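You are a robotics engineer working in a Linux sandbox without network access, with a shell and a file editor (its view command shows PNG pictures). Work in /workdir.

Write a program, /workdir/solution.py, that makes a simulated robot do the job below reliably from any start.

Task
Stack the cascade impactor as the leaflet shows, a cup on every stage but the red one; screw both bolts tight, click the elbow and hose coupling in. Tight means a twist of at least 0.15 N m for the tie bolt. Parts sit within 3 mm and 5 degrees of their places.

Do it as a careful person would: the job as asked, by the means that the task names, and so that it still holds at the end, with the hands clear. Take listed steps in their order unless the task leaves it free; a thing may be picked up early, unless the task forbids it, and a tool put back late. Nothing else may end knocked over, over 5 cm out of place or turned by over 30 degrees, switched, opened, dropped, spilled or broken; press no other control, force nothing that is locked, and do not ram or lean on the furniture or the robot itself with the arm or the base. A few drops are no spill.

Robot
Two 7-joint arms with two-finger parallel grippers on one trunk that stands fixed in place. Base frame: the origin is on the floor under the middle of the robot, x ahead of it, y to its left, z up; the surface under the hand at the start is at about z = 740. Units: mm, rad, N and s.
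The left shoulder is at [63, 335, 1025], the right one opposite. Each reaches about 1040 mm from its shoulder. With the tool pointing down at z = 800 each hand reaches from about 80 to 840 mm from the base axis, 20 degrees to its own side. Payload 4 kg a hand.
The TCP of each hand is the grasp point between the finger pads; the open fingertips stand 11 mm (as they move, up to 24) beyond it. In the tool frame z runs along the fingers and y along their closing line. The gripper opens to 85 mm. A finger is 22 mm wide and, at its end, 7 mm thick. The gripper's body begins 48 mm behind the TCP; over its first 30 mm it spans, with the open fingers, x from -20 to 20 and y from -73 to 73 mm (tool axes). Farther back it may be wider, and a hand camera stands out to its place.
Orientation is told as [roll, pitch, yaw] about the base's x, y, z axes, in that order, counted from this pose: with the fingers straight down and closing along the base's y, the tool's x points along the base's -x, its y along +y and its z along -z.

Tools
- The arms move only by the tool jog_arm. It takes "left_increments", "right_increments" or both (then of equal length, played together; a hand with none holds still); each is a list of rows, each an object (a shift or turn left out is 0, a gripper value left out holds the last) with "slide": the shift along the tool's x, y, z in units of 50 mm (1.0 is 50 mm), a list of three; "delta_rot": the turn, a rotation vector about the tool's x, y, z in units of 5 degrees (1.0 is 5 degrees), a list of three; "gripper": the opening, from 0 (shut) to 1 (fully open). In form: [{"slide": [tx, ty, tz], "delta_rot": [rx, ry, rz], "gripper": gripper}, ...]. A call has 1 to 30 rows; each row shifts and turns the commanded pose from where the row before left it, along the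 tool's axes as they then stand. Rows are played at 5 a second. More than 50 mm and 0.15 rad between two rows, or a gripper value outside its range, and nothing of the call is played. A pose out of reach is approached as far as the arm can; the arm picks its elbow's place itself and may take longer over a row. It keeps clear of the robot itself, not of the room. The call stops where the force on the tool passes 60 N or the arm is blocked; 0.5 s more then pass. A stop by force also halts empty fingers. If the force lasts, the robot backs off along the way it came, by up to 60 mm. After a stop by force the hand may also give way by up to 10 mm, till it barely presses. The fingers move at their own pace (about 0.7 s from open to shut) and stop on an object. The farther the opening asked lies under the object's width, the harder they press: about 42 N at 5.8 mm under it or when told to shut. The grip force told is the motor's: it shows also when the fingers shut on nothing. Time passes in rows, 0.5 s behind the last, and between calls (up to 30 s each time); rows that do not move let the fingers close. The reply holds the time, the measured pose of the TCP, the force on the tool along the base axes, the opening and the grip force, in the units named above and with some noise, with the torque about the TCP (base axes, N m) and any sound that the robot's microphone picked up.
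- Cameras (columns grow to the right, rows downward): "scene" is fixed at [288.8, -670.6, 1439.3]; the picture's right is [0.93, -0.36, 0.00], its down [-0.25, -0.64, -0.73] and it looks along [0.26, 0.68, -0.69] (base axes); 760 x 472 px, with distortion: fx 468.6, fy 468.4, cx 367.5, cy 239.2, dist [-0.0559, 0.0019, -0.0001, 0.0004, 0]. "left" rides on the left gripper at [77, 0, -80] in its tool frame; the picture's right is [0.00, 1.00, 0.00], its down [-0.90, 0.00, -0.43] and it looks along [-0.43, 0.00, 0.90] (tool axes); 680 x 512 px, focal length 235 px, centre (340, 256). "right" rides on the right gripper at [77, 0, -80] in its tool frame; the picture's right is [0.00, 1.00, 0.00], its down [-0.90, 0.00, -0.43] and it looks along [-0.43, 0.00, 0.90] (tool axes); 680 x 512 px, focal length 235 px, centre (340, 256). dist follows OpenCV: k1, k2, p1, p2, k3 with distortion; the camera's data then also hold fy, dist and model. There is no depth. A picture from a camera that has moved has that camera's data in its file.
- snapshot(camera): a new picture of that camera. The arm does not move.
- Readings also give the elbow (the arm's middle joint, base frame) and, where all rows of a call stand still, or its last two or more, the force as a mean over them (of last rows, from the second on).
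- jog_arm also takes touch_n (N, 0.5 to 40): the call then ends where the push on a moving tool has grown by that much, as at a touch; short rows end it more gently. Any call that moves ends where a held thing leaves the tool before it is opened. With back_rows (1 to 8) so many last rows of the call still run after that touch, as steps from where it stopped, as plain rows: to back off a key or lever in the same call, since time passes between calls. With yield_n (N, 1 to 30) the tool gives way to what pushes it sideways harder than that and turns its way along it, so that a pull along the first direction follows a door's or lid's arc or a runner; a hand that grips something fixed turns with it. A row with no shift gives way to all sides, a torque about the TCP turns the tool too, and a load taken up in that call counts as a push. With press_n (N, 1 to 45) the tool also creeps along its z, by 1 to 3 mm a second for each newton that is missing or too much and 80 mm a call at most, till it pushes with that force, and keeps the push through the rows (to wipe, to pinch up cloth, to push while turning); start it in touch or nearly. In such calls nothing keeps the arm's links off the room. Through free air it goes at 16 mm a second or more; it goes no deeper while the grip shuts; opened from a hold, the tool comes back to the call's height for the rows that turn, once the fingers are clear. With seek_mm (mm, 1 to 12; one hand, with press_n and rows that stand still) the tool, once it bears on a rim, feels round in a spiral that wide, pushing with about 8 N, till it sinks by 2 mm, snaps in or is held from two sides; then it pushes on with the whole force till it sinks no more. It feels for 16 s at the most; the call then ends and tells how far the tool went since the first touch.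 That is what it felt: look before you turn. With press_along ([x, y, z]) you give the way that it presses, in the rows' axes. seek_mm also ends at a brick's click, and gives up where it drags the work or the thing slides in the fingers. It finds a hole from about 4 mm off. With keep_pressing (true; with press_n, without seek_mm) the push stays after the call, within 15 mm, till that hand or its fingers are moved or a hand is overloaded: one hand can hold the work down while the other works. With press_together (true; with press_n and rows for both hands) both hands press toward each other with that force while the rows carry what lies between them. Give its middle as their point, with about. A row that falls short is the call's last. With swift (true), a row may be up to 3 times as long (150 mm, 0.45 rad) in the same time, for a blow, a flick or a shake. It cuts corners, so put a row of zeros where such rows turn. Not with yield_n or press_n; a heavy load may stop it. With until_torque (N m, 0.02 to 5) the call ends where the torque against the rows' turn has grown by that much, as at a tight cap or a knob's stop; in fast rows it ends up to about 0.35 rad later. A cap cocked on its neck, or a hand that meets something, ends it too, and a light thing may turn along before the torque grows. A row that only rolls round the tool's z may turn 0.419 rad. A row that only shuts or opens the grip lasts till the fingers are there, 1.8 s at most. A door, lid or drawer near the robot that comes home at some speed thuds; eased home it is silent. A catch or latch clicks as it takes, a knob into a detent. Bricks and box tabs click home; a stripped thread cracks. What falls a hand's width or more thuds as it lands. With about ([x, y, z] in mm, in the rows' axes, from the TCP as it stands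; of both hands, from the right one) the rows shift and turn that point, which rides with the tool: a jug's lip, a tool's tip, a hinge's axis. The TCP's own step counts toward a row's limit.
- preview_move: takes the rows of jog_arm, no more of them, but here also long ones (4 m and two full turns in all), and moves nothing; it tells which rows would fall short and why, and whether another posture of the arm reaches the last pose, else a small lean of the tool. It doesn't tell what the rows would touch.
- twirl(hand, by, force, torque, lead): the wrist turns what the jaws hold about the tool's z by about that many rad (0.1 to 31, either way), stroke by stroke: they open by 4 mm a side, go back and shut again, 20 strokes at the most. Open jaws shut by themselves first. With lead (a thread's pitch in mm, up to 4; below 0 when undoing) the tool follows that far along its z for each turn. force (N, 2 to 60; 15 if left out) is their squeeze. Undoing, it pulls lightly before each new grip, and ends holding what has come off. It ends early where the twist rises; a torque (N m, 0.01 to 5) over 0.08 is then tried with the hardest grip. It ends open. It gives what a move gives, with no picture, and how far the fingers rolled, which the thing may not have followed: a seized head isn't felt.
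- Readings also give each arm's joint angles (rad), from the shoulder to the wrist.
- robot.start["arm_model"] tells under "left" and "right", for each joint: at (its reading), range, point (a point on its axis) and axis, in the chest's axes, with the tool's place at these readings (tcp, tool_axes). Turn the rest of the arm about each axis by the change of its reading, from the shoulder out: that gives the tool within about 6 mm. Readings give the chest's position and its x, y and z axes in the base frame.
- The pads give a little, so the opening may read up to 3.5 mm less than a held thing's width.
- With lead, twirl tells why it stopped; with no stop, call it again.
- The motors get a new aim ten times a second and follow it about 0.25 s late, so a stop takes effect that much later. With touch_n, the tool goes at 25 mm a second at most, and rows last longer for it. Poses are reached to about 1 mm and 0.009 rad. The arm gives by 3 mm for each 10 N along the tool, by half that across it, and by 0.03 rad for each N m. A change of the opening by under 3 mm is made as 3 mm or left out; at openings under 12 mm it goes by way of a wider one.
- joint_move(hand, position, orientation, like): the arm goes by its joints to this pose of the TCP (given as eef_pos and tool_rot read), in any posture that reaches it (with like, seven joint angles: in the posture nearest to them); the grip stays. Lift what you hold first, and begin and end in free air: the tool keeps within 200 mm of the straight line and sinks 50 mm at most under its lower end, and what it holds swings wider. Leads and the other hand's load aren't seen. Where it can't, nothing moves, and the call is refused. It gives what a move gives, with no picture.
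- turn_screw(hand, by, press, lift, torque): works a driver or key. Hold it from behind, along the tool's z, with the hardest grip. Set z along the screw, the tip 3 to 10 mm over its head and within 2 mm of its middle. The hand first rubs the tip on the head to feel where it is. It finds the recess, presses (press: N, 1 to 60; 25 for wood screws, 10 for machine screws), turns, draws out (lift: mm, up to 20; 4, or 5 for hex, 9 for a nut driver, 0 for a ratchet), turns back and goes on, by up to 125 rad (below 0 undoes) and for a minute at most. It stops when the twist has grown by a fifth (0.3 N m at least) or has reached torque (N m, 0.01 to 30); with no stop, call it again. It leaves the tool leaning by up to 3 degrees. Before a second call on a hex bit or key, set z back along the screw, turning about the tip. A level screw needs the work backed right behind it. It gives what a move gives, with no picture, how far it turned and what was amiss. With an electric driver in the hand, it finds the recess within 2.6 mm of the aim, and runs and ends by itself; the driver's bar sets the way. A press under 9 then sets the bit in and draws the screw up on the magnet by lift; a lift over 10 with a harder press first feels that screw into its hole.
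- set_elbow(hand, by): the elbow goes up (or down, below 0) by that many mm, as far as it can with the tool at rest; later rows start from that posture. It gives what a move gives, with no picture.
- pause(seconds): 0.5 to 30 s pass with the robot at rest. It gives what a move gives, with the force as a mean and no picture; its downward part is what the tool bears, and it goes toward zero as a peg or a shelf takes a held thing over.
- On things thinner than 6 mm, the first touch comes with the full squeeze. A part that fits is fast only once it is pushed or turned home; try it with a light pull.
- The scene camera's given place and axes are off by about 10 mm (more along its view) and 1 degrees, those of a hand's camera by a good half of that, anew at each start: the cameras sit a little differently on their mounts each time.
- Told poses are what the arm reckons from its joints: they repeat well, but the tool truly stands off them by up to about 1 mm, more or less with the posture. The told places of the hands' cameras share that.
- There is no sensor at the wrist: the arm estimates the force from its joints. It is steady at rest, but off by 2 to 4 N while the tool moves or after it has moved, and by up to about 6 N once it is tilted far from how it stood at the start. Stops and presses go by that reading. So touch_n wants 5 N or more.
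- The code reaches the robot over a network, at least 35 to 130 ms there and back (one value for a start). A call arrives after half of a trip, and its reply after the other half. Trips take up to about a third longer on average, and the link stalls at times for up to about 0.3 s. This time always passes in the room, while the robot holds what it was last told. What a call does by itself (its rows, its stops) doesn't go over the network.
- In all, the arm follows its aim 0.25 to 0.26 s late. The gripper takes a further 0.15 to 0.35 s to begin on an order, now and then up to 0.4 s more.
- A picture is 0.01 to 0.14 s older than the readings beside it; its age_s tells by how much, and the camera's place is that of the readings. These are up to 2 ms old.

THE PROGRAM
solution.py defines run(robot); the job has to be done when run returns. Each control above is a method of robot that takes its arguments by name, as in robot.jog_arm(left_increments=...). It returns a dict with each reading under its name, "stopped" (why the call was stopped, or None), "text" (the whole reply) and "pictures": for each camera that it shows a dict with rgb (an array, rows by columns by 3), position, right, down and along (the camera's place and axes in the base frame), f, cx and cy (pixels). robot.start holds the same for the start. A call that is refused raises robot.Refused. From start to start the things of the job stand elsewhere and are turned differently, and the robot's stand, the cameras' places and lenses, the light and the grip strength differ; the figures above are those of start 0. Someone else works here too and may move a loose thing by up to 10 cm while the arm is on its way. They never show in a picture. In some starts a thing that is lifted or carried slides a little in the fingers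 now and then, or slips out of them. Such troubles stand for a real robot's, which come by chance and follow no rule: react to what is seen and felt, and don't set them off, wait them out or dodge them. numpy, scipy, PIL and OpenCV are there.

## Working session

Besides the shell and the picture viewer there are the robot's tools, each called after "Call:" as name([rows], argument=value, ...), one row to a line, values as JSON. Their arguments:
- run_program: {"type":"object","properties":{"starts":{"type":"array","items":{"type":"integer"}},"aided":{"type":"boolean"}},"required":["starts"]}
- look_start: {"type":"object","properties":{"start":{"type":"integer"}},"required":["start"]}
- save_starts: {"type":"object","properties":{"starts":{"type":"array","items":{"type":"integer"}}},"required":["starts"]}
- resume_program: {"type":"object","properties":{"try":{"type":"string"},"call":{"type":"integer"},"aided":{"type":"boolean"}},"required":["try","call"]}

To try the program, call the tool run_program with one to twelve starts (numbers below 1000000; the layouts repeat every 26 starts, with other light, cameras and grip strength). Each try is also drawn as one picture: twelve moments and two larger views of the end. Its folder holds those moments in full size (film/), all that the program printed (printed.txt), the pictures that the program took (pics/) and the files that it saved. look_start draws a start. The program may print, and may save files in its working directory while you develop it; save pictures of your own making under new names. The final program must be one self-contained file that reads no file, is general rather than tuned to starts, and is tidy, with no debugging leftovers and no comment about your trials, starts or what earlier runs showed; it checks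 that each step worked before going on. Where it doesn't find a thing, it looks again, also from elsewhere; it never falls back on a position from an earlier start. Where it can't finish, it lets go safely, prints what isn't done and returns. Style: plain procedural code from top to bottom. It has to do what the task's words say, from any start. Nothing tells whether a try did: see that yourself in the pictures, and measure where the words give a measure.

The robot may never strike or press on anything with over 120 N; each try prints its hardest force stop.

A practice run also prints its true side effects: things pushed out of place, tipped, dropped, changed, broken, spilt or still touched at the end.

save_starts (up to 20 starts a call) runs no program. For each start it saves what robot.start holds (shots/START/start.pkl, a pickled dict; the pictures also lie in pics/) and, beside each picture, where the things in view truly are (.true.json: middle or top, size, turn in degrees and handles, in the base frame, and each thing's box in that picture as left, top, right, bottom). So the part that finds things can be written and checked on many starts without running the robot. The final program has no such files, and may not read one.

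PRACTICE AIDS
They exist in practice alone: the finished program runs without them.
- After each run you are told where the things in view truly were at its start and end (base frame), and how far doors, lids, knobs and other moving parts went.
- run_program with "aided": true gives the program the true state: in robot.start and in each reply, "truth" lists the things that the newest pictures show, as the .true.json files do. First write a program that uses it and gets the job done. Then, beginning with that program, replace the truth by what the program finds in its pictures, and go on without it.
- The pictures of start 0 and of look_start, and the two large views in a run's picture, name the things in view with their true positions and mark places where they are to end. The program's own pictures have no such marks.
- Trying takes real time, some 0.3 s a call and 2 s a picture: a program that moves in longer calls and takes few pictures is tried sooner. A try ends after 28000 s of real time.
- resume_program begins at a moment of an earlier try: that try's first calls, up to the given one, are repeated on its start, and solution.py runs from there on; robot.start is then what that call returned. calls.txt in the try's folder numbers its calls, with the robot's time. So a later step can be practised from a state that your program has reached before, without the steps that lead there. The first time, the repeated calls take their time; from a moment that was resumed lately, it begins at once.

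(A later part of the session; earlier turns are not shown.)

```bash
cd /workdir; cat dev/p3.py
```

```text
# ---------------------------------------------------------------- keeping track of the parts

def survey(robot, hand, lookouts, lowest=245):
    """Pictures from above these spots, with the fingers now wide and now narrow."""
    views = []
    for (x, y), opening in zip(lookouts, (85, 36, 85, 36)):
        stances = np.array([(x, y, world["table"] + z, 0, 0.26) for z in range(lowest, 370, 20)])
        costs = stances[:, 2] / 50 + strain(hand, stances) + crowding(stances, hand_spheres(85), obstacles())
        travel(robot, hand, stances[costs.argmin()], opening)
        views.append(look(robot, hand))
    return views


def take_stock(views, names):
    """Look for these parts all over the table. Returns the names of those that were not seen."""
    unseen = list(names)
    if any(name in RACK_PLACES for name in names):
        rating, rack = find_rack(views)
        standing = {name: rack_pose(rack, name) for name in RACK_PLACES if name not in stack and rating > 0.6}
        print("    rack", round(rating, 2), [round(rate(views, standing_shape(name), pose), 2) for name, pose in standing.items()])  # DBG
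        for name, pose in standing.items():
            if rate(views, standing_shape(name), pose) > 0.2:
                parts.update({"rack": rack, name: pose})
                unseen = [each for each in unseen if each != name]
    for kind, count in (("base", 8), ("cone", 8), ("stage", 20), ("cup", 30)):
        wanted, known = [name for name in unseen if kind_of(name) == kind], obstacles(unseen)
        found = [(rating, pose) for rating, pose in (candidates(views, kind, world["table"], count) if wanted else [])
                 if rating > 0.36 and distances(pose[0] + 6 * UP, known).min(initial=99) > 12]
        misfits = np.array([[colour_misfit(views, pose, name) if kind == "stage" else 0 for _, pose in found]
                            for name in wanted]).reshape(len(wanted), len(found))
        for row, column in zip(*linear_sum_assignment(misfits - [60 * rating for rating, _ in found])):
            print("    stock", wanted[row], found[column][1][0].round(), round(found[column][0], 2), round(misfits[row, column]), len(found))  # DBG
            if misfits[row, column] < 24:
                parts[wanted[row]] = found[column][1]
                unseen.remove(wanted[row])
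    if "base" in names and "base" not in unseen:
        parts["socket"] = compose(parts["base"], (SOCKET, np.eye(3)))
    return unseen


def search(robot, names, views):
    """Find these parts in the views at hand, else by looking round. Raises RuntimeError where that fails."""
    unseen = take_stock(views, names) if views else names
    first = "left" if names[0] in parts and parts[names[0]][0][1] > 0 else "right"
    for lookouts in (OTHER_LOOKOUTS, LOOKOUTS):
        views = []
        for hand in sorted(SIDE, key=lambda hand: hand != first):
            if unseen:
                views += survey(robot, hand, lookouts * (1, SIDE[hand]))
                unseen = take_stock(views, unseen)
    if unseen:
        raise RuntimeError(f"cannot find: {', '.join(unseen)}")


def bounds_of(spots):
    """The corners of the area that these spots span, as far as the hands may go."""
    return np.clip([np.min(spots, axis=0), np.max(spots, axis=0)], *HAND_AREA)


def without_others(view, name):
    """The view with the outlines of all other parts blanked out."""
    mask = view["open"].copy()
    for other in set(parts) - {name}:
        for pixel in project(view, shown_outline(view, SHAPES[kind_of(other)], parts[other])[0]):
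            cv2.circle(mask, pixel.round().astype(int).tolist(), 2, 0, -1)
    return dict(view, open=mask)


def fallen_guesses(views, name):
    """Rough poses of a stage or cup within 150 mm of its last place, at any lean and with either face up."""
    kind, known, area = kind_of(name), obstacles([name]), parts[name][0][:2] + [[-150], [150]]
    edges = edges_on_plane(views, world["table"] + 15, area)
    edges = [each[np.argsort(-edges[2])[:4000]] for each in edges]
    levels, guesses = world["table"] + np.arange(0, 41, 4), []
    for lean in np.radians(np.arange(0, 91, 12.5)):
        for direction in circle(1, 0, int(28 * np.sin(lean)) + 1):
            rotation = spin(lean * direction)
            for shape in (SHAPES[kind], SHAPES["overturned " + kind]):
                votes = ring_votes(edges, shape, rotation[:, 2], levels, area)
                cells = np.argwhere(votes > 0.5 * votes.max())
                spots = np.c_[area[0] + 2 * cells[:, 1:], levels[cells[:, 0]]]
                clear = distances(spots + rotation[:, 2] * height_of(kind), known).min(1) > 2
                strengths = votes[tuple(cells.T)] * clear
                guesses.append((strengths.max(), shape, (spots[strengths.argmax()], rotation)))
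    return [guess[1:] for guess in sorted(guesses, key=lambda guess: -guess[0])[:24]]


def find_fallen(views, name):
    """Look for a stage or cup near its last place, in any way that it may lie.

    Returns the best rating, the pose of the part taken as a plain disc, and whether its underside is up.
    """
    kind, known, views = kind_of(name), obstacles([name]), [without_others(view, name) for view in views]
    guesses, found, top = fallen_guesses(views, name), [], height_of(kind) * UP
    for _ in range(2):
        for shape, pose in guesses:
            pose = fit(views, shape, pose, (5, 5, 5, 0.2, 0.2, 0), pose[1], top / 2, (3.0, 2.0, 1.5, 1.0, 0.6))
            lowest = min((circle(radius, bottom) @ pose[1][2]).min() for _, _, radius, bottom, _ in shape["rods"])
            clear = distances(pose[0] + pose[1] @ top, known).min() > 2.5 and pose[0][2] + lowest > world["table"] - 4
            if clear and (kind == "cup" or colour_misfit(views, pose, name) < 24):
                found.append((sum(evidence(view, shape, pose).sum() for view in views), shape, pose))
        if not found:
            return 0.0, None, False
        _, shape, pose = max(found, key=lambda item: item[0])
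        guesses = [(SHAPES[face + kind], compose(pose, (share * top, np.eye(3))))
                   for face in ("", "overturned ") for share in (-1, -0.5, -0.25, 0, 0.25, 0.5, 1)]
    world["found"] = sorted(found, key=lambda item: -item[0])  # DBG
    overturned = rate(views, SHAPES["cup floor"], pose) < 0.25 if kind == "cup" else shape is not SHAPES[kind]
    return rate(views, shape, pose), pose, overturned


def standing_shape(name):
    """The shape of a part as it shows where it stands, less what has been put on it."""
    kind = kind_of(name)
    if kind == "base" and stack:
        top = max(parts[each][0][2] for each in stack if each in STAGES) - world["table"] + 25
        return dict(SHAPES[kind], humps=SHAPES[kind]["humps"] + [(0, 0, 28, BASE_SEAT - 1, top)])
    if name in STAGES and name in stack and name != stack[-1]:
        return SHAPES["filled stage"]
    return SHAPES[dict(bolt="knob", coupling="sunk coupling").get(kind, kind)]


def askew(pose, other):
    """Whether two poses are clearly turned against each other, a half turn aside."""
    return abs(np.sin(yaw_of(pose[1]) - yaw_of(other[1]))) > 0.2


def with_ears(view, pose):
    """The cone's pose, turned to where its ears show if that is clearly somewhere else."""
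    shape = SHAPES["cone"]
    other = best_yaw([view], shape, pose[0], np.radians(np.arange(0, 180, 2)))
    print(f"    ears {rate([view], shape, pose):.2f} {rate([view], shape, other):.2f} at {np.degrees(yaw_of(other[1])):.0f}")  # DBG
    return other if 0 < rate([view], shape, pose) < rate([view], shape, other) - 0.1 else pose


def sight(view, name, least=0.0, faintest=0.25):
    """Correct a part's pose, if it is off by least mm, from a view that should show it. False if it is not there."""
    shape, (position, rotation) = standing_shape(name), parts[name]
    turns = np.radians(np.arange(-7.5, 8, 2.5)) if name == "cone" else [0]
    poses = [best_shift([view], shape, (position, yawed(turn) @ rotation), grid(1.5, 6, 6)) for turn in turns]
    poses = [fit([view], shape, pose, (3, 3, 0, 0, 0, 0.05 if "lines" in shape else 0)) for pose in poses]
    pose = max(poses, key=lambda pose: rate([view], shape, pose))
    if name == "cone":
        pose = with_ears(view, pose)
    rating = rate([view], shape, pose)
    print(f"    sight {name} r={rating:.2f} moved {(pose[0] - parts[name][0]).round(1)} yaw {np.degrees(yaw_of(pose[1] @ parts[name][1].T)):.1f}", true_error(name, pose))  # DBG
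    if rating < faintest:
        return False
    toward = unit((view["eye"] - position) * (1, 1, 0))
    nearer = (pose[0] - position) @ toward
    if slanting(view) and abs(nearer) < 4:
        pose = (pose[0] - 0.7 * nearer * toward, pose[1])
    if np.linalg.norm(pose[0] - position) >= least:
        parts[name] = pose
    return True


def sight_load(view, hand):
    """Correct how the held part sits in the fingers, in case it has slid, swung or been turned by their closing.

    The grasp is believed unless the picture clearly tells otherwise, or the part has already missed its place.
    """
    arm = arms[hand]
    kind, tool = kind_of(arm["held"]), arm["pose"]
    shape, pivot = SHAPES[kind], (GRIPS[kind]["low"] + 5) * UP
    axes = np.c_[np.cross(tool[1][:, 1], UP), tool[1][:, 1], UP]
    expected = compose(tool, arm["load"])
    pinch = expected[0] + expected[1] @ pivot
    reach, trust = (15, 0.0) if arm["misses"] else (6, 0.14)
    shifts = grid(1.0, 0, 0, 9) if slanting(view) else grid(1.5, reach, 0, 9) @ tool[1].T
    if kind in PLAY:
        guesses = [turned(expected, share * axes @ np.radians(PLAY[kind]), pinch) for share in np.linspace(-1, 1, 21)]
        expected = max(guesses, key=lambda pose: evidence(view, shape, best_shift([view], shape, pose, shifts)).sum())
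    swings = np.radians(np.arange(-12, 12.5, 1.0 if kind == "bolt" else 4.0))
    guesses = [best_shift([view], shape, turned(expected, swing * axes[:, 1], pinch), shifts) for swing in swings]
    guesses = sorted(guesses, key=lambda guess: -evidence(view, shape, guess).sum())[:3]
    skew, twist = 0.005 * (kind == "bolt"), 0.05 * ("lines" in shape)
    ahead, down = (0.1, 1.0) if slanting(view) else (1.0, 0.1)
    steady = fit([view], shape, expected, (ahead, 0.3, down, skew, 0, twist), axes, pivot)
    slid = max((fit([view], shape, guess, (3 * ahead, 0.3, 3, skew, 0.1, twist), axes, pivot) for guess in guesses),
               key=lambda pose: evidence(view, shape, pose).sum())
    pose = slid if evidence(view, shape, slid).sum() > (evidence(view, shape, steady) + trust).sum() else steady
    expected = compose(tool, arm["load"])  # DBG
    for tag, each in (("steady", steady), ("slid", slid)): print(f"    load {tag}{'*' if each is pose else ''} r={evidence(view, shape, each).mean() + 0.25:.2f} n={len(evidence(view, shape, each))} {((each[0] - expected[0]) @ axes).round(1)} {np.degrees(Rotation.from_matrix(each[1] @ expected[1].T).as_rotvec() @ axes).round(1)}", true_error(arm["held"], each))  # DBG
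    if evidence(view, shape, pose).sum() > 0:
        arm["load"] = relative(tool, pose)


def true_error(name, pose):  # DBG
    kind = kind_of(name)  # DBG
    centre = pose[0] + pose[1][:, 2] * dict(stage=12.5, cup=6.5, cone=29, bolt=93, elbow=35, coupling=20, base=18, socket=0)[kind]  # DBG
    near = [t for t in world["truth"] if kind in t["name"] and np.linalg.norm(t["centre"] - centre) < 18]  # DBG
    near.sort(key=lambda t: np.linalg.norm(t["centre"] - centre))  # DBG
    return f"| true err {(centre - near[0]['centre']).round(1)} at {near[0]['centre']} tilt {near[0]['tilt']} yaw {near[0]['yaw']}" if near else ""  # DBG
  # DBG
  # DBG
# ---------------------------------------------------------------- handling

def nearest(stances, stance):
    return stances[np.abs(stances[:, 3] - stance[3]).argmin()]


def grasp(robot, hand, name, stance, entry):
    """Sink into a stance, by feel over the last entry mm, close the fingers on the part and lift it."""
    arm, grip = arms[hand], GRIPS[kind_of(name)]
    if lower(robot, hand, stance, min(entry, grip["rise"] - 14), 0) > 3:
        raise RuntimeError(f"the fingers met something on the way down to {name}")
    set_fingers(robot, hand, grip["width"] - 7)
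    print("    gap", arm["gap"], "q", np.round(world["reply"][hand + "_joint angles"], 2))  # DBG
    if abs(arm["gap"] - grip["width"]) > 2.5:
        astray.add(name)
        raise RuntimeError(f"the fingers did not close on {name}")
    position, rotation = relative(arm["pose"], parts[name])
    squared = spin(np.cross(rotation[:, 2], rotation[:, 2] * (1, 0, 1))) @ rotation
    arm.update(held=name, misses=0, load=(position * (1, 0, 1), squared))
    nudge(robot, hand, grip["lift"] * UP, step=12, settle=0)


def lean_in_hole(name):
    """A bolt that has been handled may lean in its hole. Keep its tip there, so that the grasp rights it."""
    knob = parts[name][0] + (KNOB_TOP - 6) * parts[name][1][:, 2]
    for tip, rotation in (place_for(name), rack_pose(parts["rack"], name)):
        if np.linalg.norm((knob - tip)[:2]) < 9:
            parts[name] = (tip, spin(np.cross(UP, unit(knob - tip))) @ rotation)


def take(robot, name):
    """Pick a part up; a bolt that stands in its post is also drawn out of the slot. Returns the hand that holds it."""
    grip, confirmed = GRIPS[kind_of(name)], False
    for _ in range(4):
        if name in astray:
            confirmed = find_again(robot, name) < 4
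        cost, hand, load, stance = plan_grip(name, place_for(name))
        print(f"{name} t={world['reply']['clock']} {hand} cost {cost:.1f} at {stance[:3].round()} {np.degrees(stance[3:]).round()}")  # DBG
        if cost > 150:
            raise RuntimeError(f"no hand can get at {name}")
        travel(robot, hand, raised(stance, grip["rise"]), grip["opening"])
        before = parts[name]
        if not sight(look(robot, hand), name, faintest=0.2 if confirmed else 0.35):
            astray.add(name)
        elif np.linalg.norm(parts[name][0] - before[0]) < 8 and not askew(parts[name], before):
            break
    else:
        raise RuntimeError(f"{name} does not stay where it is seen")
    if kind_of(name) == "bolt" and name in handled:
        lean_in_hole(name)
    handled.add(name)
    grasp(robot, hand, name, nearest(holding_stances(kind_of(name), load, parts[name]), stance), 22)
    outward = (parts[name][0] - parts["base"][0]) * (1, 1, 0)
    if kind_of(name) == "bolt" and np.linalg.norm(outward) < POST_Y + 20:
        nudge(robot, hand, 30 * unit(outward), step=8)
        parts[name] = rack_pose(parts["rack"], name)
    return hand


def line_up(robot, hand, name):
    """Hold a part beside its place and look at both. Returns the stance that puts it there."""
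    arm, kind = arms[hand], kind_of(name)
    for _ in range(4):
        stance = best_put(hand, name, arm["load"], place_for(name))[1]
        print(f"  put cost {best_put(hand, name, arm['load'], place_for(name))[0]:.1f} at {stance[:3].round()} {np.degrees(stance[3:]).round()}")  # DBG
< truncated lines 264-301 >
...t: np.hypot(offset[0], 1.8 * offset[1]))
    return any(tap(robot, hand, stance, yawed(stance[3]) @ offset) < rim - 0.9 for offset in offsets)


def click_in(robot, hand):
    """Push a part home from the mouth of its place, try it with a light pull, and push it home again."""
    arm = arms[hand]
    snapped = press(robot, hand, 22, 15) or press(robot, hand, 32, 15)
    print("    press", arm["pose"][0].round(1), arm["force"])  # DBG
    press(robot, hand, 1, 12)
    seated, pull = arm["pose"][0][2], 1.5 * UP @ arm["aim"][1] / 50
    popped = "heard: pop" in jog(robot, hand, [dict(slide=pull.tolist())] * 3 + still(3))["text"]
    fast = snapped and not popped and arm["pose"][0][2] < seated + 3.6
    print("    pull", round(arm["pose"][0][2] - seated, 1), arm["force"])  # DBG
    jog(robot, hand, [dict(slide=(-pull).tolist())] * 3)
    press(robot, hand, 22, 10)
    press(robot, hand, 1, 12)
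    print("    rest", arm["pose"][0].round(1), arm["force"])  # DBG
    return fast


def in_countersink(robot, hand, stance, goal):
    """Lower a bolt and tell whether its tip is in the post. Where its height leaves a doubt, feel for the rim too."""
    height = lower(robot, hand, stance, GRIPS["bolt"]["entry"], 6)
    if -2 < height < 1.3:
        return True
    rim = lower(robot, hand, stance + np.r_[8 * unit((goal[0] - parts["base"][0])[:2]), 0, 0, 0], height + 2, 6)
    return lower(robot, hand, stance, height + 2, 6) < rim - 1.2


def centre_stack(robot, hand, stance, goal):
    """Use the play between the stages to bring the top one over the middle of the base. Returns its new pose."""
    inward = np.r_[np.clip((parts["base"][0] - goal[0])[:2], -2.5, 2.5), 0]
    if np.abs(inward).max() < 0.6:
        return goal
    position, rotation = pose_of(stance)
    move(robot, hand, [(position + shift, rotation) for shift in (2 * UP, 2 * UP + inward, inward)], step=3, settle=2)
    return goal[0] + inward, goal[1]


def let_go(robot, hand, height=50):
    """Open the fingers and rise clear."""
    arm = arms[hand]
    arm["held"] = None
    set_fingers(robot, hand, min(arm["gap"] + RELEASE, 85))
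    nudge(robot, hand, height * UP, step=15)


def check_place(robot, hand, name):
    """Raises RuntimeError unless the part is seen where it was let go. A loose bolt may lean a little in its slot."""
    goal, view = parts[name], look(robot, hand)
    if not sight(view, name):
        raise RuntimeError(f"{name} is not seen in its place")
    offset, twist = relative(goal, parts[name])
    if kind_of(name) == "bolt":
        parts["cone"] = with_ears(view, parts["cone"])
        sits = np.linalg.norm(offset) < 5 and not askew(parts["cone"], parts["base"])
    else:
        sits = np.linalg.norm(offset) < 2.8 and abs(yaw_of(twist)) < 0.05
    if not sits:
        raise RuntimeError(f"{name} does not sit in its place")


def put(robot, hand, name):
    """Set the held part into its place and check that it sits there."""
    kind = kind_of(name)
    grip, stance, goal = GRIPS[kind], line_up(robot, hand, name), place_for(name)
    way = slot_way(stance, arms[hand]["load"], goal) if kind == "bolt" else [pose_of(raised(stance, HOVER))]
    move(robot, hand, way[:3], step=15)
    if kind == "bolt" and move(robot, hand, way[3:], step=3, settle=2, touch_n=7)["stopped"]:
        move(robot, hand, way[2::-1], step=8)
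        raise RuntimeError(f"{name} missed the slot")
    if kind == "coupling":
        seated = find_mouth(robot, hand, stance) and click_in(robot, hand)
    elif kind == "elbow":
        seated = lower(robot, hand, stance, grip["entry"], 1) < 6 and click_in(robot, hand)
    elif kind == "bolt":
        seated = in_countersink(robot, hand, stance, goal)
    else:
        seated = abs(lower(robot, hand, stance, grip["entry"], 1)) < 2.8
    if not seated:
        move(robot, hand, way[::-1], step=8)
        raise RuntimeError(f"{name} did not go into its place")
    if kind in ("stage", "cone"):
        goal = centre_stack(robot, hand, stance, goal)
    let_go(robot, hand, grip["rise"])
    parts[name] = goal
    if kind not in PUSH_FITS:
        check_place(robot, hand, name)


def put_back(robot, hand):
    """Set a held part down where it was taken from, feeling round for its hole if it has one, and let go."""
    name = arms[hand]["held"]
    stance, lift = best_pick(hand, name, arms[hand]["load"])[1], GRIPS[kind_of(name)]["lift"]
    travel(robot, hand, raised(stance, lift))
    for offset in sorted(grid(1.5, 3, 3), key=np.linalg.norm):
        if lower(robot, hand, stance + np.r_[offset, 0, 0], lift - 8, 4) < 5:
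            break
    let_go(robot, hand)


def other_face(kind, pose):
    """The pose of a stage or cup, taken as a plain disc, told from its other face."""
    return compose(pose, (height_of(kind) * UP, spin([np.pi, 0, 0])))


def set_down(robot, hand, pose, heading):
    """Lay the held part on the table in this pose and open the fingers a little."""
    arm = arms[hand]
    name, kind = arm["held"], kind_of(arm["held"])
    stance = nearest(holding_stances(kind, arm["load"], pose), heading)
    if np.linalg.norm(stance[:2] - arm["aim"][0][:2]) > 50:
        travel(robot, hand, raised(stance, 30))
    else:
        swing(robot, hand, raised(stance, 30))
    if lower(robot, hand, stance, 8, 5) > 8:
        raise RuntimeError(f"there is something under {name}")
    arm["held"], parts[name] = None, pose
    set_fingers(robot, hand, GRIPS[kind]["width"] + RELEASE)


def turn_over(robot, hand, name, heading):
    """Turn over the disc between the open fingers: onto its rim, where they take a new grip, and on from there."""
    kind, flat = kind_of(name), parts[name]
    radius, height = GRIPS[kind]["width"] / 2, height_of(kind)
    rim = compose((flat[0], yawed(heading[3])), (np.array([-height / 2, 0, radius]), spin([0, np.pi / 2, 0])))
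    for start, tilt, end in ((flat, FORWARD, rim), (other_face(kind, rim), BACKWARD, flat)):
        parts[name] = start
        stance = nearest(holding_stances(kind, planned_load(kind, tilt, 0), start), heading)
        nudge(robot, hand, 8 * UP, settle=0)
        swing(robot, hand, raised(stance, 8))
        grasp(robot, hand, name, stance, 2)
        set_down(robot, hand, end, heading)


def stand_up(robot, name, overturned):
    """Lay a stage or cup that has fallen badly flat on a free spot, right side up."""
    kind, grip = kind_of(name), GRIPS[kind_of(name)]
    choices = [(*best_pick(hand, name, planned_load(kind, tilt, 0)), hand, tilt)
               for hand in SIDE for tilt in np.linspace(BACKWARD, FORWARD, 19)]
    cost, stance, hand, tilt = min(choices, key=lambda choice: choice[0] + 4 * choice[3] ** 2)
    room, spot, heading = free_spot(hand, name, np.linspace(BACKWARD, FORWARD, 4) if overturned else [tilt])
    print(f"stand up {name} {overturned} t={world['reply']['clock']} {hand} cost {cost:.1f} at {stance[:3].round()} {np.degrees(stance[3:]).round()} tilt {np.degrees(tilt):.0f} room {room:.1f} {spot.round()} {np.degrees(heading[3]):.0f}")  # DBG
    if max(cost, room) > 150:
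        raise RuntimeError(f"there is no room to stand {name} up")
    travel(robot, hand, raised(stance, grip["rise"]), grip["opening"])
    grasp(robot, hand, name, stance, 35)
    set_down(robot, hand, (spot, np.eye(3)), heading)
    if overturned:
        turn_over(robot, hand, name, heading)
    nudge(robot, hand, grip["rise"] * UP, step=15)


def look_round(robot, name):
    """Look closely round the last place of a stage or cup, until it is seen to stand well. False if it is not there."""
    for _ in range(4):
        spot = np.clip(parts[name][0][:2], *HAND_AREA + [[70], [-70]])
        views = survey(robot, "left" if spot[1] > 0 else "right", spot + CLOSE_LOOKOUTS, 105)
        rating, pose, overturned = find_fallen(views, name)
        print(f"fallen {name} r={rating:.2f} over {overturned}", pose and (f"lean {np.degrees(lean_of(pose)):.0f} at {pose[0].round()}", true_error(name, pose)))  # DBG
        if rating < 0.36:
            return False
        parts[name], world["bounds"] = pose, bounds_of([*world["bounds"], pose[0][:2]])
        if not overturned and lean_of(pose) < 0.16 and pose[0][2] < world["table"] + 5:
            parts[name] = (np.r_[pose[0][:2], world["table"]], np.eye(3))
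            return True
        stand_up(robot, name, overturned)
    raise RuntimeError(f"{name} does not come to stand upright")


def find_again(robot, name):
    """Find a part that has fallen or been moved, first nearby and then all over the table. Returns how far it went."""
    before = parts[name][0]
    if kind_of(name) not in ("stage", "cup"):
        search(robot, [name], [look(robot, hand) for hand in SIDE if not arms[hand]["parked"]])
    elif not look_round(robot, name):
        search(robot, [name], [])
        if not look_round(robot, name):
            raise RuntimeError(f"cannot make out how {name} lies")
    world["bounds"] = bounds_of([*world["bounds"], parts[name][0][:2]])
    astray.remove(name)
    return np.linalg.norm(parts[name][0] - before)


def install(robot, name):
    """Bring a part to its place. Where that goes wrong, look again; after three misses, put it back and start over."""
    for _ in range(10):
        hand = next((hand for hand in SIDE if arms[hand]["held"] == name), None)
        try:
            if not hand or (arms[hand]["misses"] < 3 and name not in astray):
                put(robot, hand or take(robot, name), name)
                stack.append(name)
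                return
            put_back(robot, hand)
        except RuntimeError as trouble:
            print(f"{trouble}; trying again")
            for hand, arm in arms.items():
                if arm["held"]:
                    arm["misses"] += 1
                elif not arm["parked"] and arm["pose"][0][2] < world["table"] + 260:
                    let_go(robot, hand)
            continue
        if not stack:
            search(robot, ["base"], [look(robot, hand)])
        elif stack[-1] == "cone" and askew(parts["cone"], parts["base"]):
            install(robot, stack.pop())
    raise RuntimeError(f"{name} could not be put in its place")


def next_cup():
    """The farthest loose cup that can be had well, as the stack will grow in front of it."""
    loose = sorted((name for name in CUPS if name not in stack), key=lambda name: -parts[name][0][0])
    return min(loose, key=lambda name: plan_grip(name, place_for(name))[0] // 15)


def twirl_stance(name):
    """The hand and its stance for turning a bolt's knob, leaning as little as the reach allows.

    The fingertips keep one height: low enough for the knob when it is home, and above the slope of the cone.
    """
    choices, middle = [], np.r_[parts[name][0][:2], world["table"] + BOLT_HOME + KNOB_TOP - 1.5]
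    for hand in SIDE:
        heading = bearing_of(hand, middle)
        for tilt in np.radians(np.arange(0, 16, 0.5)):
            stance = np.r_[middle - attitude(heading, tilt)[:, 2] * (fingertip(24) - 5), heading, tilt]
            length = np.linalg.norm(wrists_of(stance) - SHOULDERS[hand])
            choices.append((tilt + max(length - FULL_REACH, 0), length, hand, stance))
    return min(choices, key=lambda choice: choice[:2])[2:]


def tighten(robot, name):
    """Screw a bolt down until it resists twice over, and check that it went down."""
    hand, stance = twirl_stance(name)
    print(f"tighten {name} t={world['reply']['clock']} {hand} {stance[:3].round()} {np.degrees(stance[3:]).round(1)}")  # DBG
    arm, above, rolled = arms[hand], raised(stance, 38) + (0, 0, 0, 0, 0.1), 0
    for _ in range(3):
        travel(robot, hand, above, 33)
        if not sight(look(robot, hand), name):
            raise RuntimeError(f"the knob of {name} is not where it was")
        stance = twirl_stance(name)[1]
        move(robot, hand, [pose_of(raised(stance, 24))], step=8, settle=0)
        lower(robot, hand, stance, 14, 0)
        for _ in range(7):
            reply = read(robot.twirl(hand=hand, by=31, force=15, lead=0.15, torque=0.3))
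            print("    twirl", reply["fingers rolled"], reply["strokes"], reply["stopped"], (arm["pose"][0] - stance[:3]).round(1), arm["force"], reply[hand + "_moment"], np.round(reply[hand + "_joint angles"], 2))  # DBG
            rolled += reply["fingers rolled"]
            resists = "torque" in (reply["stopped"] or "")
            tight = resists and abs(reply["fingers rolled"]) < 0.3
            if tight or (reply["stopped"] and not resists):
                break
        arm["aim"] = arm["pose"]
        if arm["gap"] < 30:
            set_fingers(robot, hand, 33)
        nudge(robot, hand, 24 * UP, step=8)
        centre_wrist(robot, hand)
        move(robot, hand, [pose_of(above)])
        height = max(BOLT_SEAT - THREAD_PITCH * rolled / (2 * np.pi), BOLT_HOME)
        parts[name] = (np.r_[parts[name][0][:2], world["table"] + height], parts[name][1])
        if tight and height < BOLT_HOME + 1.5:
            return
    raise RuntimeError(f"{name} did not get tight")


# ---------------------------------------------------------------- the job

def get_ready(robot):
    """Bring the arms to rest, find how the cameras sit and where everything is."""
    read(robot.start)
    for hand in SIDE:
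        unfold(robot, hand)
    surveys, tables, views = {}, [world["table"]], []
    for hand in SIDE:
        surveys[hand] = survey(robot, hand, LOOKOUTS * (1, SIDE[hand]))
        arms[hand]["mount"], table = calibrate(surveys[hand], rough_mount(surveys[hand]), DOUBT_TABLE)
        tables.append(table)
    world["table"] = np.median(tables)
    for hand in SIDE:
        arms[hand]["mount"] = calibrate(surveys[hand], arms[hand]["mount"], DOUBT_ZOOM)[0]
        views += remounted(surveys[hand], arms[hand]["mount"])
    search(robot, ["base", "cone", *STAGES, *RACK_PLACES, *CUPS], views)
    world["bounds"] = bounds_of([position[:2] for position, _ in parts.values()])
    print("tables", np.round(tables, 1), "base", parts["base"][0].round(1), np.degrees(yaw_of(parts["base"][1])).round(1))  # DBG


def run(robot):
    steps = [step for stage in STAGES for step in (stage, "cup")][:-1]
    steps += ["cone", "bolt 1", "bolt 2", "tighten bolt 1", "tighten bolt 2", "elbow", "coupling"]
    try:
        get_ready(robot)
        while steps:
            if steps[0].startswith("tighten"):
                tighten(robot, steps[0].removeprefix("tighten "))
            else:
                install(robot, next_cup() if steps[0] == "cup" else steps[0])
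            steps.pop(0)
    except Exception as trouble:
        print(f"Stopped: {trouble}. Not done: {', '.join(steps)}.")
    for hand in SIDE:
        try:
            if arms[hand]["held"]:
                put_back(robot, hand)
            park(robot, hand)
        except Exception as trouble:
            print(f"The {hand} hand is not at rest: {trouble}.")
    if not steps:
        print("The impactor is assembled.")
```

```bash
cd /workdir; ls runs/041_start226 runs/041_start226/film; tail -40 runs/041_start226/log.txt; ls runs/041_start226/pics | tail -80 | tr '\n' ' '
```

```text
runs/041_start226:
calls.txt
film
film.png
log.txt
pics
printed.txt
solution.py
state_01.pkl
state_02.pkl
state_03.pkl
state_04.pkl
state_05.pkl
state_06.pkl
state_07.pkl
state_08.pkl
state_09.pkl
state_10.pkl
state_11.pkl
state_12.pkl
state_13.pkl
state_14.pkl
state_15.pkl
state_16.pkl
state_17.pkl
state_18.pkl
state_19.pkl
state_20.pkl

runs/041_start226/film:
00_0s.png
01_43s.png
02_93s.png
03_142s.png
04_207s.png
05_297s.png
06_464s.png
07_761s.png
08_1079s.png
09_1262s.png
10_1473s.png
11_1663s.png
    [664] pic right gap 
    rack 0.72 [0.06]
    parked right [ 0.26  0.05  0.15  1.83 -0.    1.26 -0.11] [ 0.1  0.4 -0.4]
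    [668] pic left gap 
    [670] pic left gap 
    [672] pic left gap 
    [674] pic left gap 
    rack 0.76 [0.1]
cannot find: coupling; trying again
      err [ 0.5 -0.3  0. ] [-1. -2. -1.] 
    [677] pic left gap 
    rack 0.37 []
    parked left [ 0.16  0.05  0.04  1.83  0.    1.26 -0.12] [0.  0.5 0.3]
    [681] pic right gap 
    [683] pic right gap 
    [685] pic right gap 
    [687] pic right gap 
    rack 0.74 [0.04]
    parked right [ 0.3   0.05  0.19  1.83 -0.01  1.26 -0.11] [ 0.3 -0.1 -0.7]
    [691] pic left gap 
    [693] pic left gap 
    [695] pic left gap 
    [697] pic left gap 
    rack 0.74 [0.04]
    parked left [ 0.21  0.05  0.1   1.83 -0.    1.26 -0.11] [0.1 0.2 0.2]
    [701] pic right gap 
    [703] pic right gap 
    [705] pic right gap 
    [707] pic right gap 
    rack 0.71 [0.05]
    parked right [ 0.17  0.06  0.05  1.82 -0.    1.26 -0.12] [ 0.2  0.4 -0.1]
    [711] pic left gap 
    [713] pic left gap 
    [715] pic left gap 
    [717] pic left gap 
    rack 0.78 [0.12]
cannot find: coupling; trying again
      err [-0.2 -0.  -0.6] [-2. -0.  2.] 
Stopped: coupling could not be put in its place. Not done: coupling.
    parked left [ 0.29  0.05  0.18  1.83 -0.01  1.26 -0.11] [-0.1 -0.3  0.5]
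674_right.json 674_right.png 676_right.json 676_right.png 680_left.json 680_left.png 682_left.json 682_left.png 684_left.json 684_left.png 686_left.json 686_left.png 689_left.json 689_left.png 693_right.json 693_right.png 695_right.json 695_right.png 697_right.json 697_right.png 699_right.json 699_right.png 703_left.json 703_left.png 706_left.json 706_left.png 708_left.json 708_left.png 710_left.json 710_left.png 714_right.json 714_right.png 716_right.json 716_right.png 718_right.json 718_right.png 720_right.json 720_right.png 724_left.json 724_left.png 726_left.json 726_left.png 728_left.json 728_left.png 730_left.json 730_left.png 733_left.json 733_left.png 737_right.json 737_right.png 739_right.json 739_right.png 741_right.json 741_right.png 743_right.json 743_right.png 747_left.json 747_left.png 749_left.json 749_left.png 751_left.json 751_left.png 753_left.json 753_left.png 757_right.json 757_right.png 759_right.json 759_right.png 762_right.json 762_right.png 764_right.json 764_right.png 768_left.json 768_left.png 770_left.json 770_left.png 772_left.json 772_left.png 774_left.json 774_left.png 
```

```bash
cd /workdir; cat dev/p2.py
```

```text
# ---------------------------------------------------------------- planning
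# A stance of a hand is (x, y, z, heading, tilt): its camera is on the side of heading, and its fingers tilt that way.

def other_hand(hand):
    return "left" if hand == "right" else "right"


def attitude(heading, tilt):
    angles = np.stack(np.broadcast_arrays(heading, -np.asarray(tilt)), -1)
    return Rotation.from_euler("ZY", angles).as_matrix() @ np.diag([1.0, -1.0, -1.0])


def pose_of(stance):
    return np.array(stance[:3], float), attitude(stance[3], stance[4])


def stance_of(pose):
    position, rotation = pose
    return np.r_[position, np.arctan2(rotation[0, 1], -rotation[1, 1]), np.arctan2(rotation[2, 0], -rotation[2, 2])]


def raised(stances, height):
    return stances + np.array([0, 0, height, 0, 0])


def wrapped(angle):
    return (angle + np.pi) % (2 * np.pi) - np.pi


def compose(outer, inner):
    return outer[0] + outer[1] @ inner[0], outer[1] @ inner[1]


def relative(outer, pose):
    return (pose[0] - outer[0]) @ outer[1], outer[1].T @ pose[1]


def footing(name):
    """The part that this one goes onto."""
    kind = kind_of(name)
    if kind == "coupling":
        return "socket"
    if kind == "bolt" or not stack:
        return "base"
    return "cone" if kind == "elbow" else [each for each in stack if each in STAGES][-1]


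def place_for(name):
    """The pose that a part is to end in."""
    kind, base, below = kind_of(name), parts["base"], parts[footing(name)][0]
    if kind == "bolt":
        return compose(base, (np.array([0, POST_Y if name == "bolt 1" else -POST_Y, BOLT_SEAT]), np.eye(3)))
    seat = dict(cup=CUP_SEAT, elbow=ELBOW_SEAT, coupling=COUPLING_SEAT).get(kind, STAGE_PITCH if stack else BASE_SEAT)
    return below + seat * UP, base[1] @ yawed(np.pi if kind == "elbow" else 0)


def hand_spheres(gap):
    """The hand's bulk as spheres (x, y, z, radius) in the tool's axes."""
    half, tip = gap / 2, fingertip(gap)
    finger = [(x, half + 3.5, tip - back, 5.5) for x in (6, -6) for back in (5, 18, 32)]
    finger += [(0, half + 10, tip - 25, 11), (0, half + 12, -22, 17), (0, 0.6 * half + 30, -48, 19),
               (0, 0.4 * half + 37, -72, 19), (0, 20, -55, 20), (60, 22, -145, 26)]
    body = [(0, 0, z, 39) for z in range(-88, -251, -27)]
    body += [(80, 0, -80, 20), (80, 0, -98, 20), (55, 0, -100, 20), (-38, 0, -92, 18), (-38, 0, -115, 18)]
    return np.array(finger + [(x, -y, z, radius) for x, y, z, radius in finger] + body, float)


def load_spheres(name, load):
    """Points on a held part, as spheres without radius in the tool's axes."""
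    ring = circle(1, 0, 8).round(6)
    points = np.concatenate([(x, y, z) + rounding * ring + np.sign(ring) * (half_x, half_y, 0)
                             for x, y, half_x, half_y, rounding, bottom, top in BODIES[kind_of(name)]
                             for z in np.linspace(bottom, top, int((top - bottom) / 30) + 2)])
    return np.c_[load[0] + points @ load[1].T, np.zeros(len(points))]


def obstacles(without=()):
    """The prisms of all known parts in the base frame, each with its yaw."""
    prisms = [(*(position + rotation @ (x, y, 0))[:2], *size, position[2] + bottom, position[2] + top, yaw_of(rotation))
              for name, (position, rotation) in parts.items() if name not in without
              for x, y, *size, bottom, top in BODIES[kind_of(name)]]
    return np.reshape(prisms, (-1, 8))


def unknown_ground():
    """Prisms for whatever may stand beyond the area that the parts lie in."""
    (_, right), (far, left) = world["bounds"]
    middles = [(far + 600, 0), (far, left + 590), (far, right - 590)]
    return np.array([(x, y, 500, 500, 0, 0, 2000, 0) for x, y in middles])


def distances(points, prisms):
    x, y, half_x, half_y, rounding, bottom, top, yaw = prisms.T
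    dx, dy, z = points[..., :1] - x, points[..., 1:2] - y, points[..., 2:3]
    along, across = np.abs(np.cos(yaw) * dx + np.sin(yaw) * dy), np.abs(np.cos(yaw) * dy - np.sin(yaw) * dx)
    level = np.hypot(np.maximum(along - half_x, 0), np.maximum(across - half_y, 0)) - rounding
    upright = np.maximum(bottom - z, z - top)
    return np.hypot(np.maximum(level, 0), np.maximum(upright, 0)) + np.minimum(np.maximum(level, upright), 0)


def crowding(stances, spheres, prisms):
    """A cost for each stance that grows as the spheres near the prisms; a collision costs 100 or more."""
    centres = stances[:, None, :3] + spheres[:, :3] @ attitude(stances[:, 3], stances[:, 4]).transpose(0, 2, 1)
    clearance = (distances(centres, prisms) - spheres[:, 3:]).min(1)
    return (10 * np.exp(-np.maximum(clearance, 0) / 6) + 50 * np.maximum(2 - clearance, 0)).sum(1)


def bearing_of(hand, points):
    """The direction in which points lie from a shoulder."""
    return np.arctan2(points[..., 1] - SHOULDERS[hand][1], points[..., 0] - SHOULDERS[hand][0])


def wrists_of(stances):
    return stances[..., :3] - WRIST_TO_TCP * attitude(stances[..., 3], stances[..., 4])[..., 2]


def strain(hand, stances):
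    """A cost for each stance near the arm's limits: full stretch, a straight wrist, roll, tilt, and the other arm."""
    wrists, fingers = wrists_of(stances), attitude(stances[:, 3], stances[:, 4])[:, :, 2]
    length, bearing = np.linalg.norm(wrists - SHOULDERS[hand], axis=1), bearing_of(hand, wrists)
    slope = np.arccos(np.clip((length ** 2 + FOREARM ** 2 - UPPER_ARM ** 2) / (2 * FOREARM * length), -1, 1)) \
        - np.arcsin((wrists[:, 2] - SHOULDERS[hand][2]) / length)
    bend = np.arctan2(-fingers[:, 2], fingers[:, 0] * np.cos(bearing) + fingers[:, 1] * np.sin(bearing)) - slope
    apart = np.linalg.norm(wrists[:, :2] - RESTS[other_hand(hand)][:2], axis=1)
    return (np.maximum(length - 685, 0) / 12) ** 2 + 20 * np.maximum(length - FULL_REACH, 0) \
        + 20 * np.maximum(0.5 - bend, 0) + 600 * np.maximum(0.28 - bend, 0) \
        + 500 * np.maximum(np.abs(stances[:, 3] - bearing) - 2.3, 0) \
        + 2000 * np.abs(stances[:, 4] - np.clip(stances[:, 4], BACKWARD, FORWARD)) + 2 * np.maximum(200 - apart, 0)


def effort(hand, stances):
    """The strain, and a liking for an upright hand that points away from its shoulder and is not far to either side."""
    crossing = np.maximum(-SIDE[hand] * stances[:, 1] - 60, 0) * np.maximum(700 - stances[:, 0], 0)
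    outward = np.maximum(SIDE[hand] * wrists_of(stances)[:, 1] - 445, 0)
    return strain(hand, stances) + 0.7 * (stances[:, 3] - bearing_of(hand, stances)) ** 2 + 4 * stances[:, 4] ** 2 \
        + (crossing / 6000) ** 2 + (outward / 25) ** 2


def planned_load(kind, tilt, turn):
    """The pose of an upright part in the tool's axes when it is held with this tilt and turn."""
    grip, rotation = GRIPS[kind], attitude(0, tilt)
    corner = np.array([-11 * np.cos(tilt) * (1 - abs(tilt)) * np.copysign(1, tilt), 0, grip["low"]])
    tcp = corner + rotation @ (11 * np.copysign(1, tilt), 0, -fingertip(grip["width"]))
    return relative((tcp, rotation), (np.zeros(3), yawed(turn)))


def lean_of(pose):
    return np.arccos(np.clip(pose[1][2, 2], -1, 1))


def holding_stances(kind, load, pose):
    """The stances that hold a load at a pose, one for each turn in which the part looks the same."""
    tilt, looks, axis = np.arctan2(load[1][0, 2], -load[1][2, 2]), GRIPS[kind]["looks"], pose[1][:, 2]
    if lean_of(pose) > 0.1:
        first = np.arctan2(axis[1], axis[0])
    else:
        first = yaw_of(pose[1]) - yaw_of(attitude(0, tilt) @ load[1])
    headings = first + 2 * np.pi * np.arange(looks) / looks
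    tilts = tilt - np.arctan2(axis[0] * np.cos(headings) + axis[1] * np.sin(headings), axis[2])
    return np.c_[pose[0] - attitude(headings, tilts) @ load[0], wrapped(headings), tilts]


def standoff(kind, stances):
    """From where the hand looks at both the part it holds and the place for it."""
    stances = raised(stances, HOVER)
    if kind == "bolt":
        stances[:, :3] -= 70 * parts["base"][1][:, 0]
    elif kind != "coupling":
        stances[:, :2] -= 65 * np.c_[np.cos(stances[:, 3]), np.sin(stances[:, 3])]
    return stances


def best_pick(hand, name, load):
    kind, prisms = kind_of(name), np.r_[obstacles([name]), unknown_ground()]
    grip = GRIPS[kind]
    stances, spheres = holding_stances(kind, load, parts[name]), hand_spheres(grip["opening"])
    skews = attitude(stances[:, 3], 0)[:, :, 1] @ parts[name][1][:, 2]
    costs = effort(hand, stances) + strain(hand, raised(stances, max(grip["rise"], grip["lift"]))) + 300 * skews ** 2 \
        + np.max([crowding(raised(stances, share * grip["rise"]), spheres, prisms) for share in (0, 0.5, 1)], axis=0)
    return costs.min(), stances[costs.argmin()]


def best_put(hand, name, load, goal):
    kind = kind_of(name)
    grip, prisms = GRIPS[kind], obstacles([name] + stack[-2:] * (kind in ("stage", "cup")))
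    stances, spheres = holding_stances(kind, load, goal), hand_spheres(grip["width"] + RELEASE)
    others = [standoff(kind, stances), raised(stances, grip["rise"])]
    if kind == "bolt":
        others.append(stances + np.r_[0.7 * (goal[0] - parts["base"][0])[:2], HOVER, 0, 0])
    costs = effort(hand, stances) + np.max([strain(hand, each) for each in others], axis=0) \
        + np.max([crowding(each, spheres, prisms) for each in (stances, *others)], axis=0)
    if kind in CLEAR_VIEW:
        costs += 40 * np.maximum(np.abs(wrapped(stances[:, 3] - yaw_of(goal[1]) - CLEAR_VIEW[kind])) - 0.4, 0) ** 2
    if kind == "bolt":
        costs += 60 * np.maximum(stances[:, 4] - 0.2, 0)
    return costs.min(), stances[costs.argmin()]


def plan_grip(name, goal):
    """The cheapest way to bring a part to its goal: (cost, hand, load, stance to pick it in)."""
    kind, choices = kind_of(name), []
    for hand in SIDE:
        for tilt in np.radians(GRIPS[kind]["tilts"]):
            for turn in np.radians(GRIPS[kind]["turns"]):
                load = planned_load(kind, tilt, turn)
                cost, stance = best_pick(hand, name, load)
                if cost < min((choice[0] for choice in choices), default=np.inf):
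                    choices.append((cost + best_put(hand, name, load, goal)[0], hand, load, stance))
    return min(choices, key=lambda choice: choice[0])


def free_spot(hand, name, tilts):
    """A clear place on the table for a part, and the heading in which the hand can take all these tilts there."""
    kind, prisms, (low, high) = kind_of(name), np.r_[obstacles([name]), unknown_ground()], world["bounds"]
    spots = grid(20, *(high - low) / 2) + np.r_[(low + high) / 2, world["table"]]
    spots = spots[distances(spots + 6 * UP, prisms).min(1) > GRIPS[kind]["width"] / 2 + 14]
    spheres, choices = hand_spheres(GRIPS[kind]["opening"]), []
    for spot in spots:
        stances = [holding_stances(kind, planned_load(kind, tilt, 0), (spot, np.eye(3))) for tilt in tilts]
        costs = np.max([effort(hand, each) + strain(hand, raised(each, 55)) for each in stances], axis=0)
        if costs.min() < 100:
            costs += np.max([crowding(each, spheres, prisms) for each in stances], axis=0)
        choices.append((costs.min() + np.linalg.norm(spot - parts[name][0]) / 100, spot, stances[0][costs.argmin()]))
    return min(choices, key=lambda choice: choice[0])


def between(corners, spacing=20):
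    """Stances all along a way."""
    legs = [np.linspace(start, end, int(np.linalg.norm((end - start) * (1, 1, 1, 100, 200)) / spacing) + 2)[1:]
            for start, end in zip(corners, corners[1:])]
    return np.concatenate(legs)


def candidate_ways(start, goal, floor):
    """Ways between two stances that go across no lower than floor: straight, or by a point aside or near the goal."""
    ways = [[start, goal]] if np.linalg.norm(goal[:2] - start[:2]) < 40 or min(start[2], goal[2]) > floor else []
    for height in floor + np.r_[0, 15, 30:270:30]:
        first, last = (np.r_[stance[:2], max(stance[2], height), stance[3:]] for stance in (start, goal))
        ways.append([start, first, last, goal])
        stops = [(first + last) / 2 + np.r_[aside, 0, 0] for aside in np.r_[circle(90, 0, 8), circle(180, 0, 8)]]
        if last[2] > first[2] + 10:
            stops += [last + np.r_[aside, 0, 0] for aside in np.r_[[0 * UP], circle(60, 0, 8), circle(130, 0, 8)]]
        for stop in stops:
            stop[:3] = *np.clip(stop[:2], *world["bounds"]), first[2]
            ways.append([start, first, stop, last, goal])
    return ways


def hazard(stances, load, prisms):
    """A cost for each stance of what a slip would do there: how far the load falls, and whether onto something."""
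    fall = stances[:, 2] + (attitude(0, stances[:, 4])[:, 2] @ load[:, :3].T).min(1) - world["table"]
    landed = stances - np.outer(fall, (0, 0, 1, 0, 0))
    return fall / 60 + np.minimum(crowding(landed, load, prisms) / 100, 1)


def plan_way(hand, goal, opening):
    """The corners of a short and clear way from where the hand is to a stance. A held part is carried low."""
    arm, start = arms[hand], stance_of(arms[hand]["aim"])
    load = load_spheres(arm["held"], arm["load"]) if arm["held"] else np.zeros((0, 4))
    spheres = np.r_[hand_spheres(max(opening, arm["gap"])), load]
    other = arms[other_hand(hand)]["pose"][0]
    prisms = np.r_[obstacles([arm["held"]]), [(*other[:2], 0, 0, 90, other[2] - 30, 2000, 0)]]
    lowest = min((spheres[:, :3] @ attitude(0, stance[4])[2] - spheres[:, 3]).min() for stance in (start, goal))
    floor = max(world["table"] + (33 if arm["held"] else 65) - lowest, min(start[2], goal[2]) - 0.01)
    ways, best = candidate_ways(start, goal, floor), (np.inf, None)
    lengths = [np.linalg.norm(np.diff(way, axis=0)[:, :3], axis=1).sum() for way in ways]
    for index in np.argsort(lengths, kind="stable"):
        stances = between(ways[index])
        cost = lengths[index] / 50 + strain(hand, stances).max()
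        if cost < best[0] and arm["held"]:
            cost += hazard(stances, load, prisms).mean() * lengths[index] / 20
        if cost < best[0]:
            cost += crowding(stances, spheres, prisms).sum()
        if cost < best[0]:
            best = (cost, ways[index][1:])
    if best[0] > 120: print("    way cost", round(best[0]), np.round(best[1], 2).tolist())  # DBG
    return best[1]


# ---------------------------------------------------------------- moving

def read(reply):
    """Keep the readings of a reply."""
    for hand, arm in arms.items():
        rotation = Rotation.from_euler("xyz", reply[hand + "_tool_rot"]).as_matrix() @ np.diag([-1.0, 1.0, -1.0])
        arm.update(pose=(np.array(reply[hand + "_eef_pos"], float), rotation), gap=reply[hand + "_finger_gap"],
                   force=np.array(reply[hand + "_wrist_force"], float), roll=reply[hand + "_joint angles"][6])
    world["reply"] = reply  # DBG
    return reply


def note_fall(name, pose):
    """Expect a part that slips at this pose below it: back in the rack, on the stack, or somewhere on the table."""
    if name not in RACK_PLACES:
        goal = place_for(name)[0]
        if np.linalg.norm((pose[0] - goal)[:2]) < 12:
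            parts[name] = (goal, yawed(yaw_of(pose[1])))
        else:
            parts[name] = (np.r_[pose[0][:2], world["table"]], yawed(yaw_of(pose[1])))
            astray.add(name)


def jog(robot, hand, rows, **options):
    """Play rows. Raises RuntimeError where a held part is lost or the arm is stopped unasked."""
    arm = arms[hand]
    for first in range(0, len(rows), 30):
        reply = read(robot.jog_arm(**{hand + "_increments": rows[first:first + 30]}, **options))
        if reply["stopped"]:
            break
    name = arm["held"]
    if name and (arm["gap"] < GRIPS[kind_of(name)]["width"] - 4 or "left the tool" in (reply["stopped"] or "")):
        print("    lost at", (compose(arm["pose"], arm["load"])[0] - parts[name][0]).round(), arm["gap"])  # DBG
        arm.update(held=None, aim=arm["pose"])
        note_fall(name, compose(arm["pose"], arm["load"]))
        raise RuntimeError(f"{name} slipped out of the fingers")
    if reply["stopped"] and not options:
        arm["aim"] = arm["pose"]
        raise RuntimeError(f"the {hand} arm was stopped: {reply['stopped']}")
    return reply


def still(count):
    return [dict(slide=[0, 0, 0])] * count


def move(robot, hand, poses, step=35, opening=None, settle=3, **options):
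    """Go through these poses in straight lines, step mm a row, and let the arm settle.

    Rows count from the commanded pose, which is not told: "aim" follows it and is drawn gently toward the readings.
    """
    arm, rows, origin = arms[hand], [], arms[hand]["aim"][0]
    for position, rotation in poses:
        start, axes = arm["aim"]
        turn = Rotation.from_matrix(axes.T @ rotation).as_rotvec()
        count = int(np.ceil(max(np.linalg.norm(position - start) / step, np.linalg.norm(turn) / 0.12) - 0.01))
        for row in range(count):
            slide = (position - start) / count @ axes @ spin(turn * row / count)
            rows.append(dict(slide=(slide / 50).tolist(), delta_rot=(np.degrees(turn) / count / 5).tolist()))
        if count:
            arm["aim"] = (position, rotation)
            rows += still(1)
    rows += still(settle)
    if opening is not None:
        rows[0] = dict(rows[0], gripper=opening / 85)
    reply = jog(robot, hand, rows, **options)
    if reply["stopped"]:
        line = unit(arm["aim"][0] - origin)
        arm["aim"] = (origin + line * (line @ (arm["pose"][0] - origin)), arm["aim"][1])
    miss, twist = arm["pose"][0] - arm["aim"][0], Rotation.from_matrix(arm["pose"][1] @ arm["aim"][1].T).as_rotvec()
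    if step < 25: print("      err", miss.round(1), (twist * 1000).round(), "touch" * bool(reply["stopped"]))  # DBG
    if settle and (np.linalg.norm(miss) > 6 or np.linalg.norm(twist) > 0.04):
        print("    resync", hand, miss.round(1), twist.round(3))  # DBG
        arm["aim"] = arm["pose"]
    elif settle > 2 and "touch_n" not in options:
        arm["aim"] = (arm["aim"][0] + 0.25 * miss, spin(0.2 * twist) @ arm["aim"][1])
    return reply


def nudge(robot, hand, offset, **options):
    position, rotation = arms[hand]["aim"]
    move(robot, hand, [(position + offset, rotation)], **options)


def lower(robot, hand, stance, entry, beyond):
    """Sink into a stance, by feel over the last entry mm. Returns how far above it the hand ended."""
    (position, rotation), above = arms[hand]["aim"], pose_of(raised(stance, entry + 4))
    move(robot, hand, [(np.maximum(position, (*position[:2], above[0][2])), rotation), above], step=8)
    move(robot, hand, [pose_of(raised(stance, -beyond))], step=2.5, settle=2, touch_n=7)
    print("    end", (arms[hand]["pose"][0] - stance[:3]).round(1), arms[hand]["force"])  # DBG
    return arms[hand]["pose"][0][2] - stance[2]


def swing(robot, hand, stance, opening=None):
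    """Go straight to a stance bit by bit, each time raising the elbow, which a sideways tilt drives outward."""
    start = stance_of(arms[hand]["aim"])
    change = np.linalg.norm(pose_of(stance)[1][:, 2] - arms[hand]["aim"][1][:, 2])
    for each in np.linspace(start, stance, int(change / 0.3) + 2)[1:]:
        move(robot, hand, [pose_of(each)], opening=opening, settle=1)
        read(robot.set_elbow(hand=hand, by=200))


def travel(robot, hand, stance, opening=None):
    """Go to a stance by a clear way, with the other hand out of it."""
    park(robot, other_hand(hand))
    arms[hand]["parked"] = False
    for _ in range(2):
        way = plan_way(hand, stance, opening or 0)
        if -SIDE[hand] * pose_of(stance)[1][1, 2] > 0.45:
            for corner in way:
                swing(robot, hand, corner, opening)
            way = [stance]
        move(robot, hand, [pose_of(corner) for corner in way], opening=opening)
        if np.linalg.norm(arms[hand]["pose"][0] - stance[:3]) < 6:
            return
    raise RuntimeError(f"the {hand} hand does not get to {stance[:3].round()}")


def park(robot, hand):
    """Bring a hand to rest, and its arm into the elbow-up posture that the plans count on."""
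    arm, rest = arms[hand], RESTS[hand]
    if not arm["parked"]:
        move(robot, hand, [pose_of(corner) for corner in plan_way(hand, rest, 0)], step=45, settle=0)
        try:
            read(robot.joint_move(hand=hand, position=rest[:3].tolist(), orientation=[0, 0, np.pi], like=REST_JOINTS))
            print("    parked", hand, np.round(world["reply"][hand + "_joint angles"], 2), (arm["pose"][0] - rest[:3]).round(1))  # DBG
        except robot.Refused:
            print("    joint move refused")  # DBG
            read(robot.set_elbow(hand=hand, by=200))
        arm["parked"] = True


def centre_wrist(robot, hand):
    """Roll the wrist to the middle of its range, where the camera points away from the shoulder."""
    position, rotation = arms[hand]["aim"]
    roll = -SIDE[hand] * arms[hand]["roll"]
    count = int(abs(roll) / 0.4) + 1
    jog(robot, hand, [dict(delta_rot=[0, 0, np.degrees(roll) / count / 5])] * count + still(2))
    arms[hand]["aim"] = (position, rotation @ spin(roll * UP))


def unfold(robot, hand):
    """Draw a hand back from wherever it starts."""
    arms[hand].update(aim=arms[hand]["pose"], parked=False)
    move(robot, hand, [(RESTS[hand][:3], arms[hand]["aim"][1])], opening=85)
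    centre_wrist(robot, hand)
    park(robot, hand)


def set_fingers(robot, hand, opening):
    jog(robot, hand, [dict(gripper=max(opening, 0) / 85)])


def press(robot, hand, force, rows, **options):
    """Push straight down with a force. Returns whether something was heard to snap in."""
    down = (-UP @ arms[hand]["aim"][1]).tolist()
    reply = jog(robot, hand, still(rows), press_n=force, press_along=down, **options)
    arms[hand]["aim"] = arms[hand]["pose"]
    return "heard: snap" in reply["text"]


def look(robot, hand):
    arm = arms[hand]
    reply = robot.snapshot(camera=hand)
    world["truth"] = reply.get("truth", [])  # DBG
    return make_view(reply["pictures"][hand], arm["pose"], arm["gap"], arm["mount"])
```

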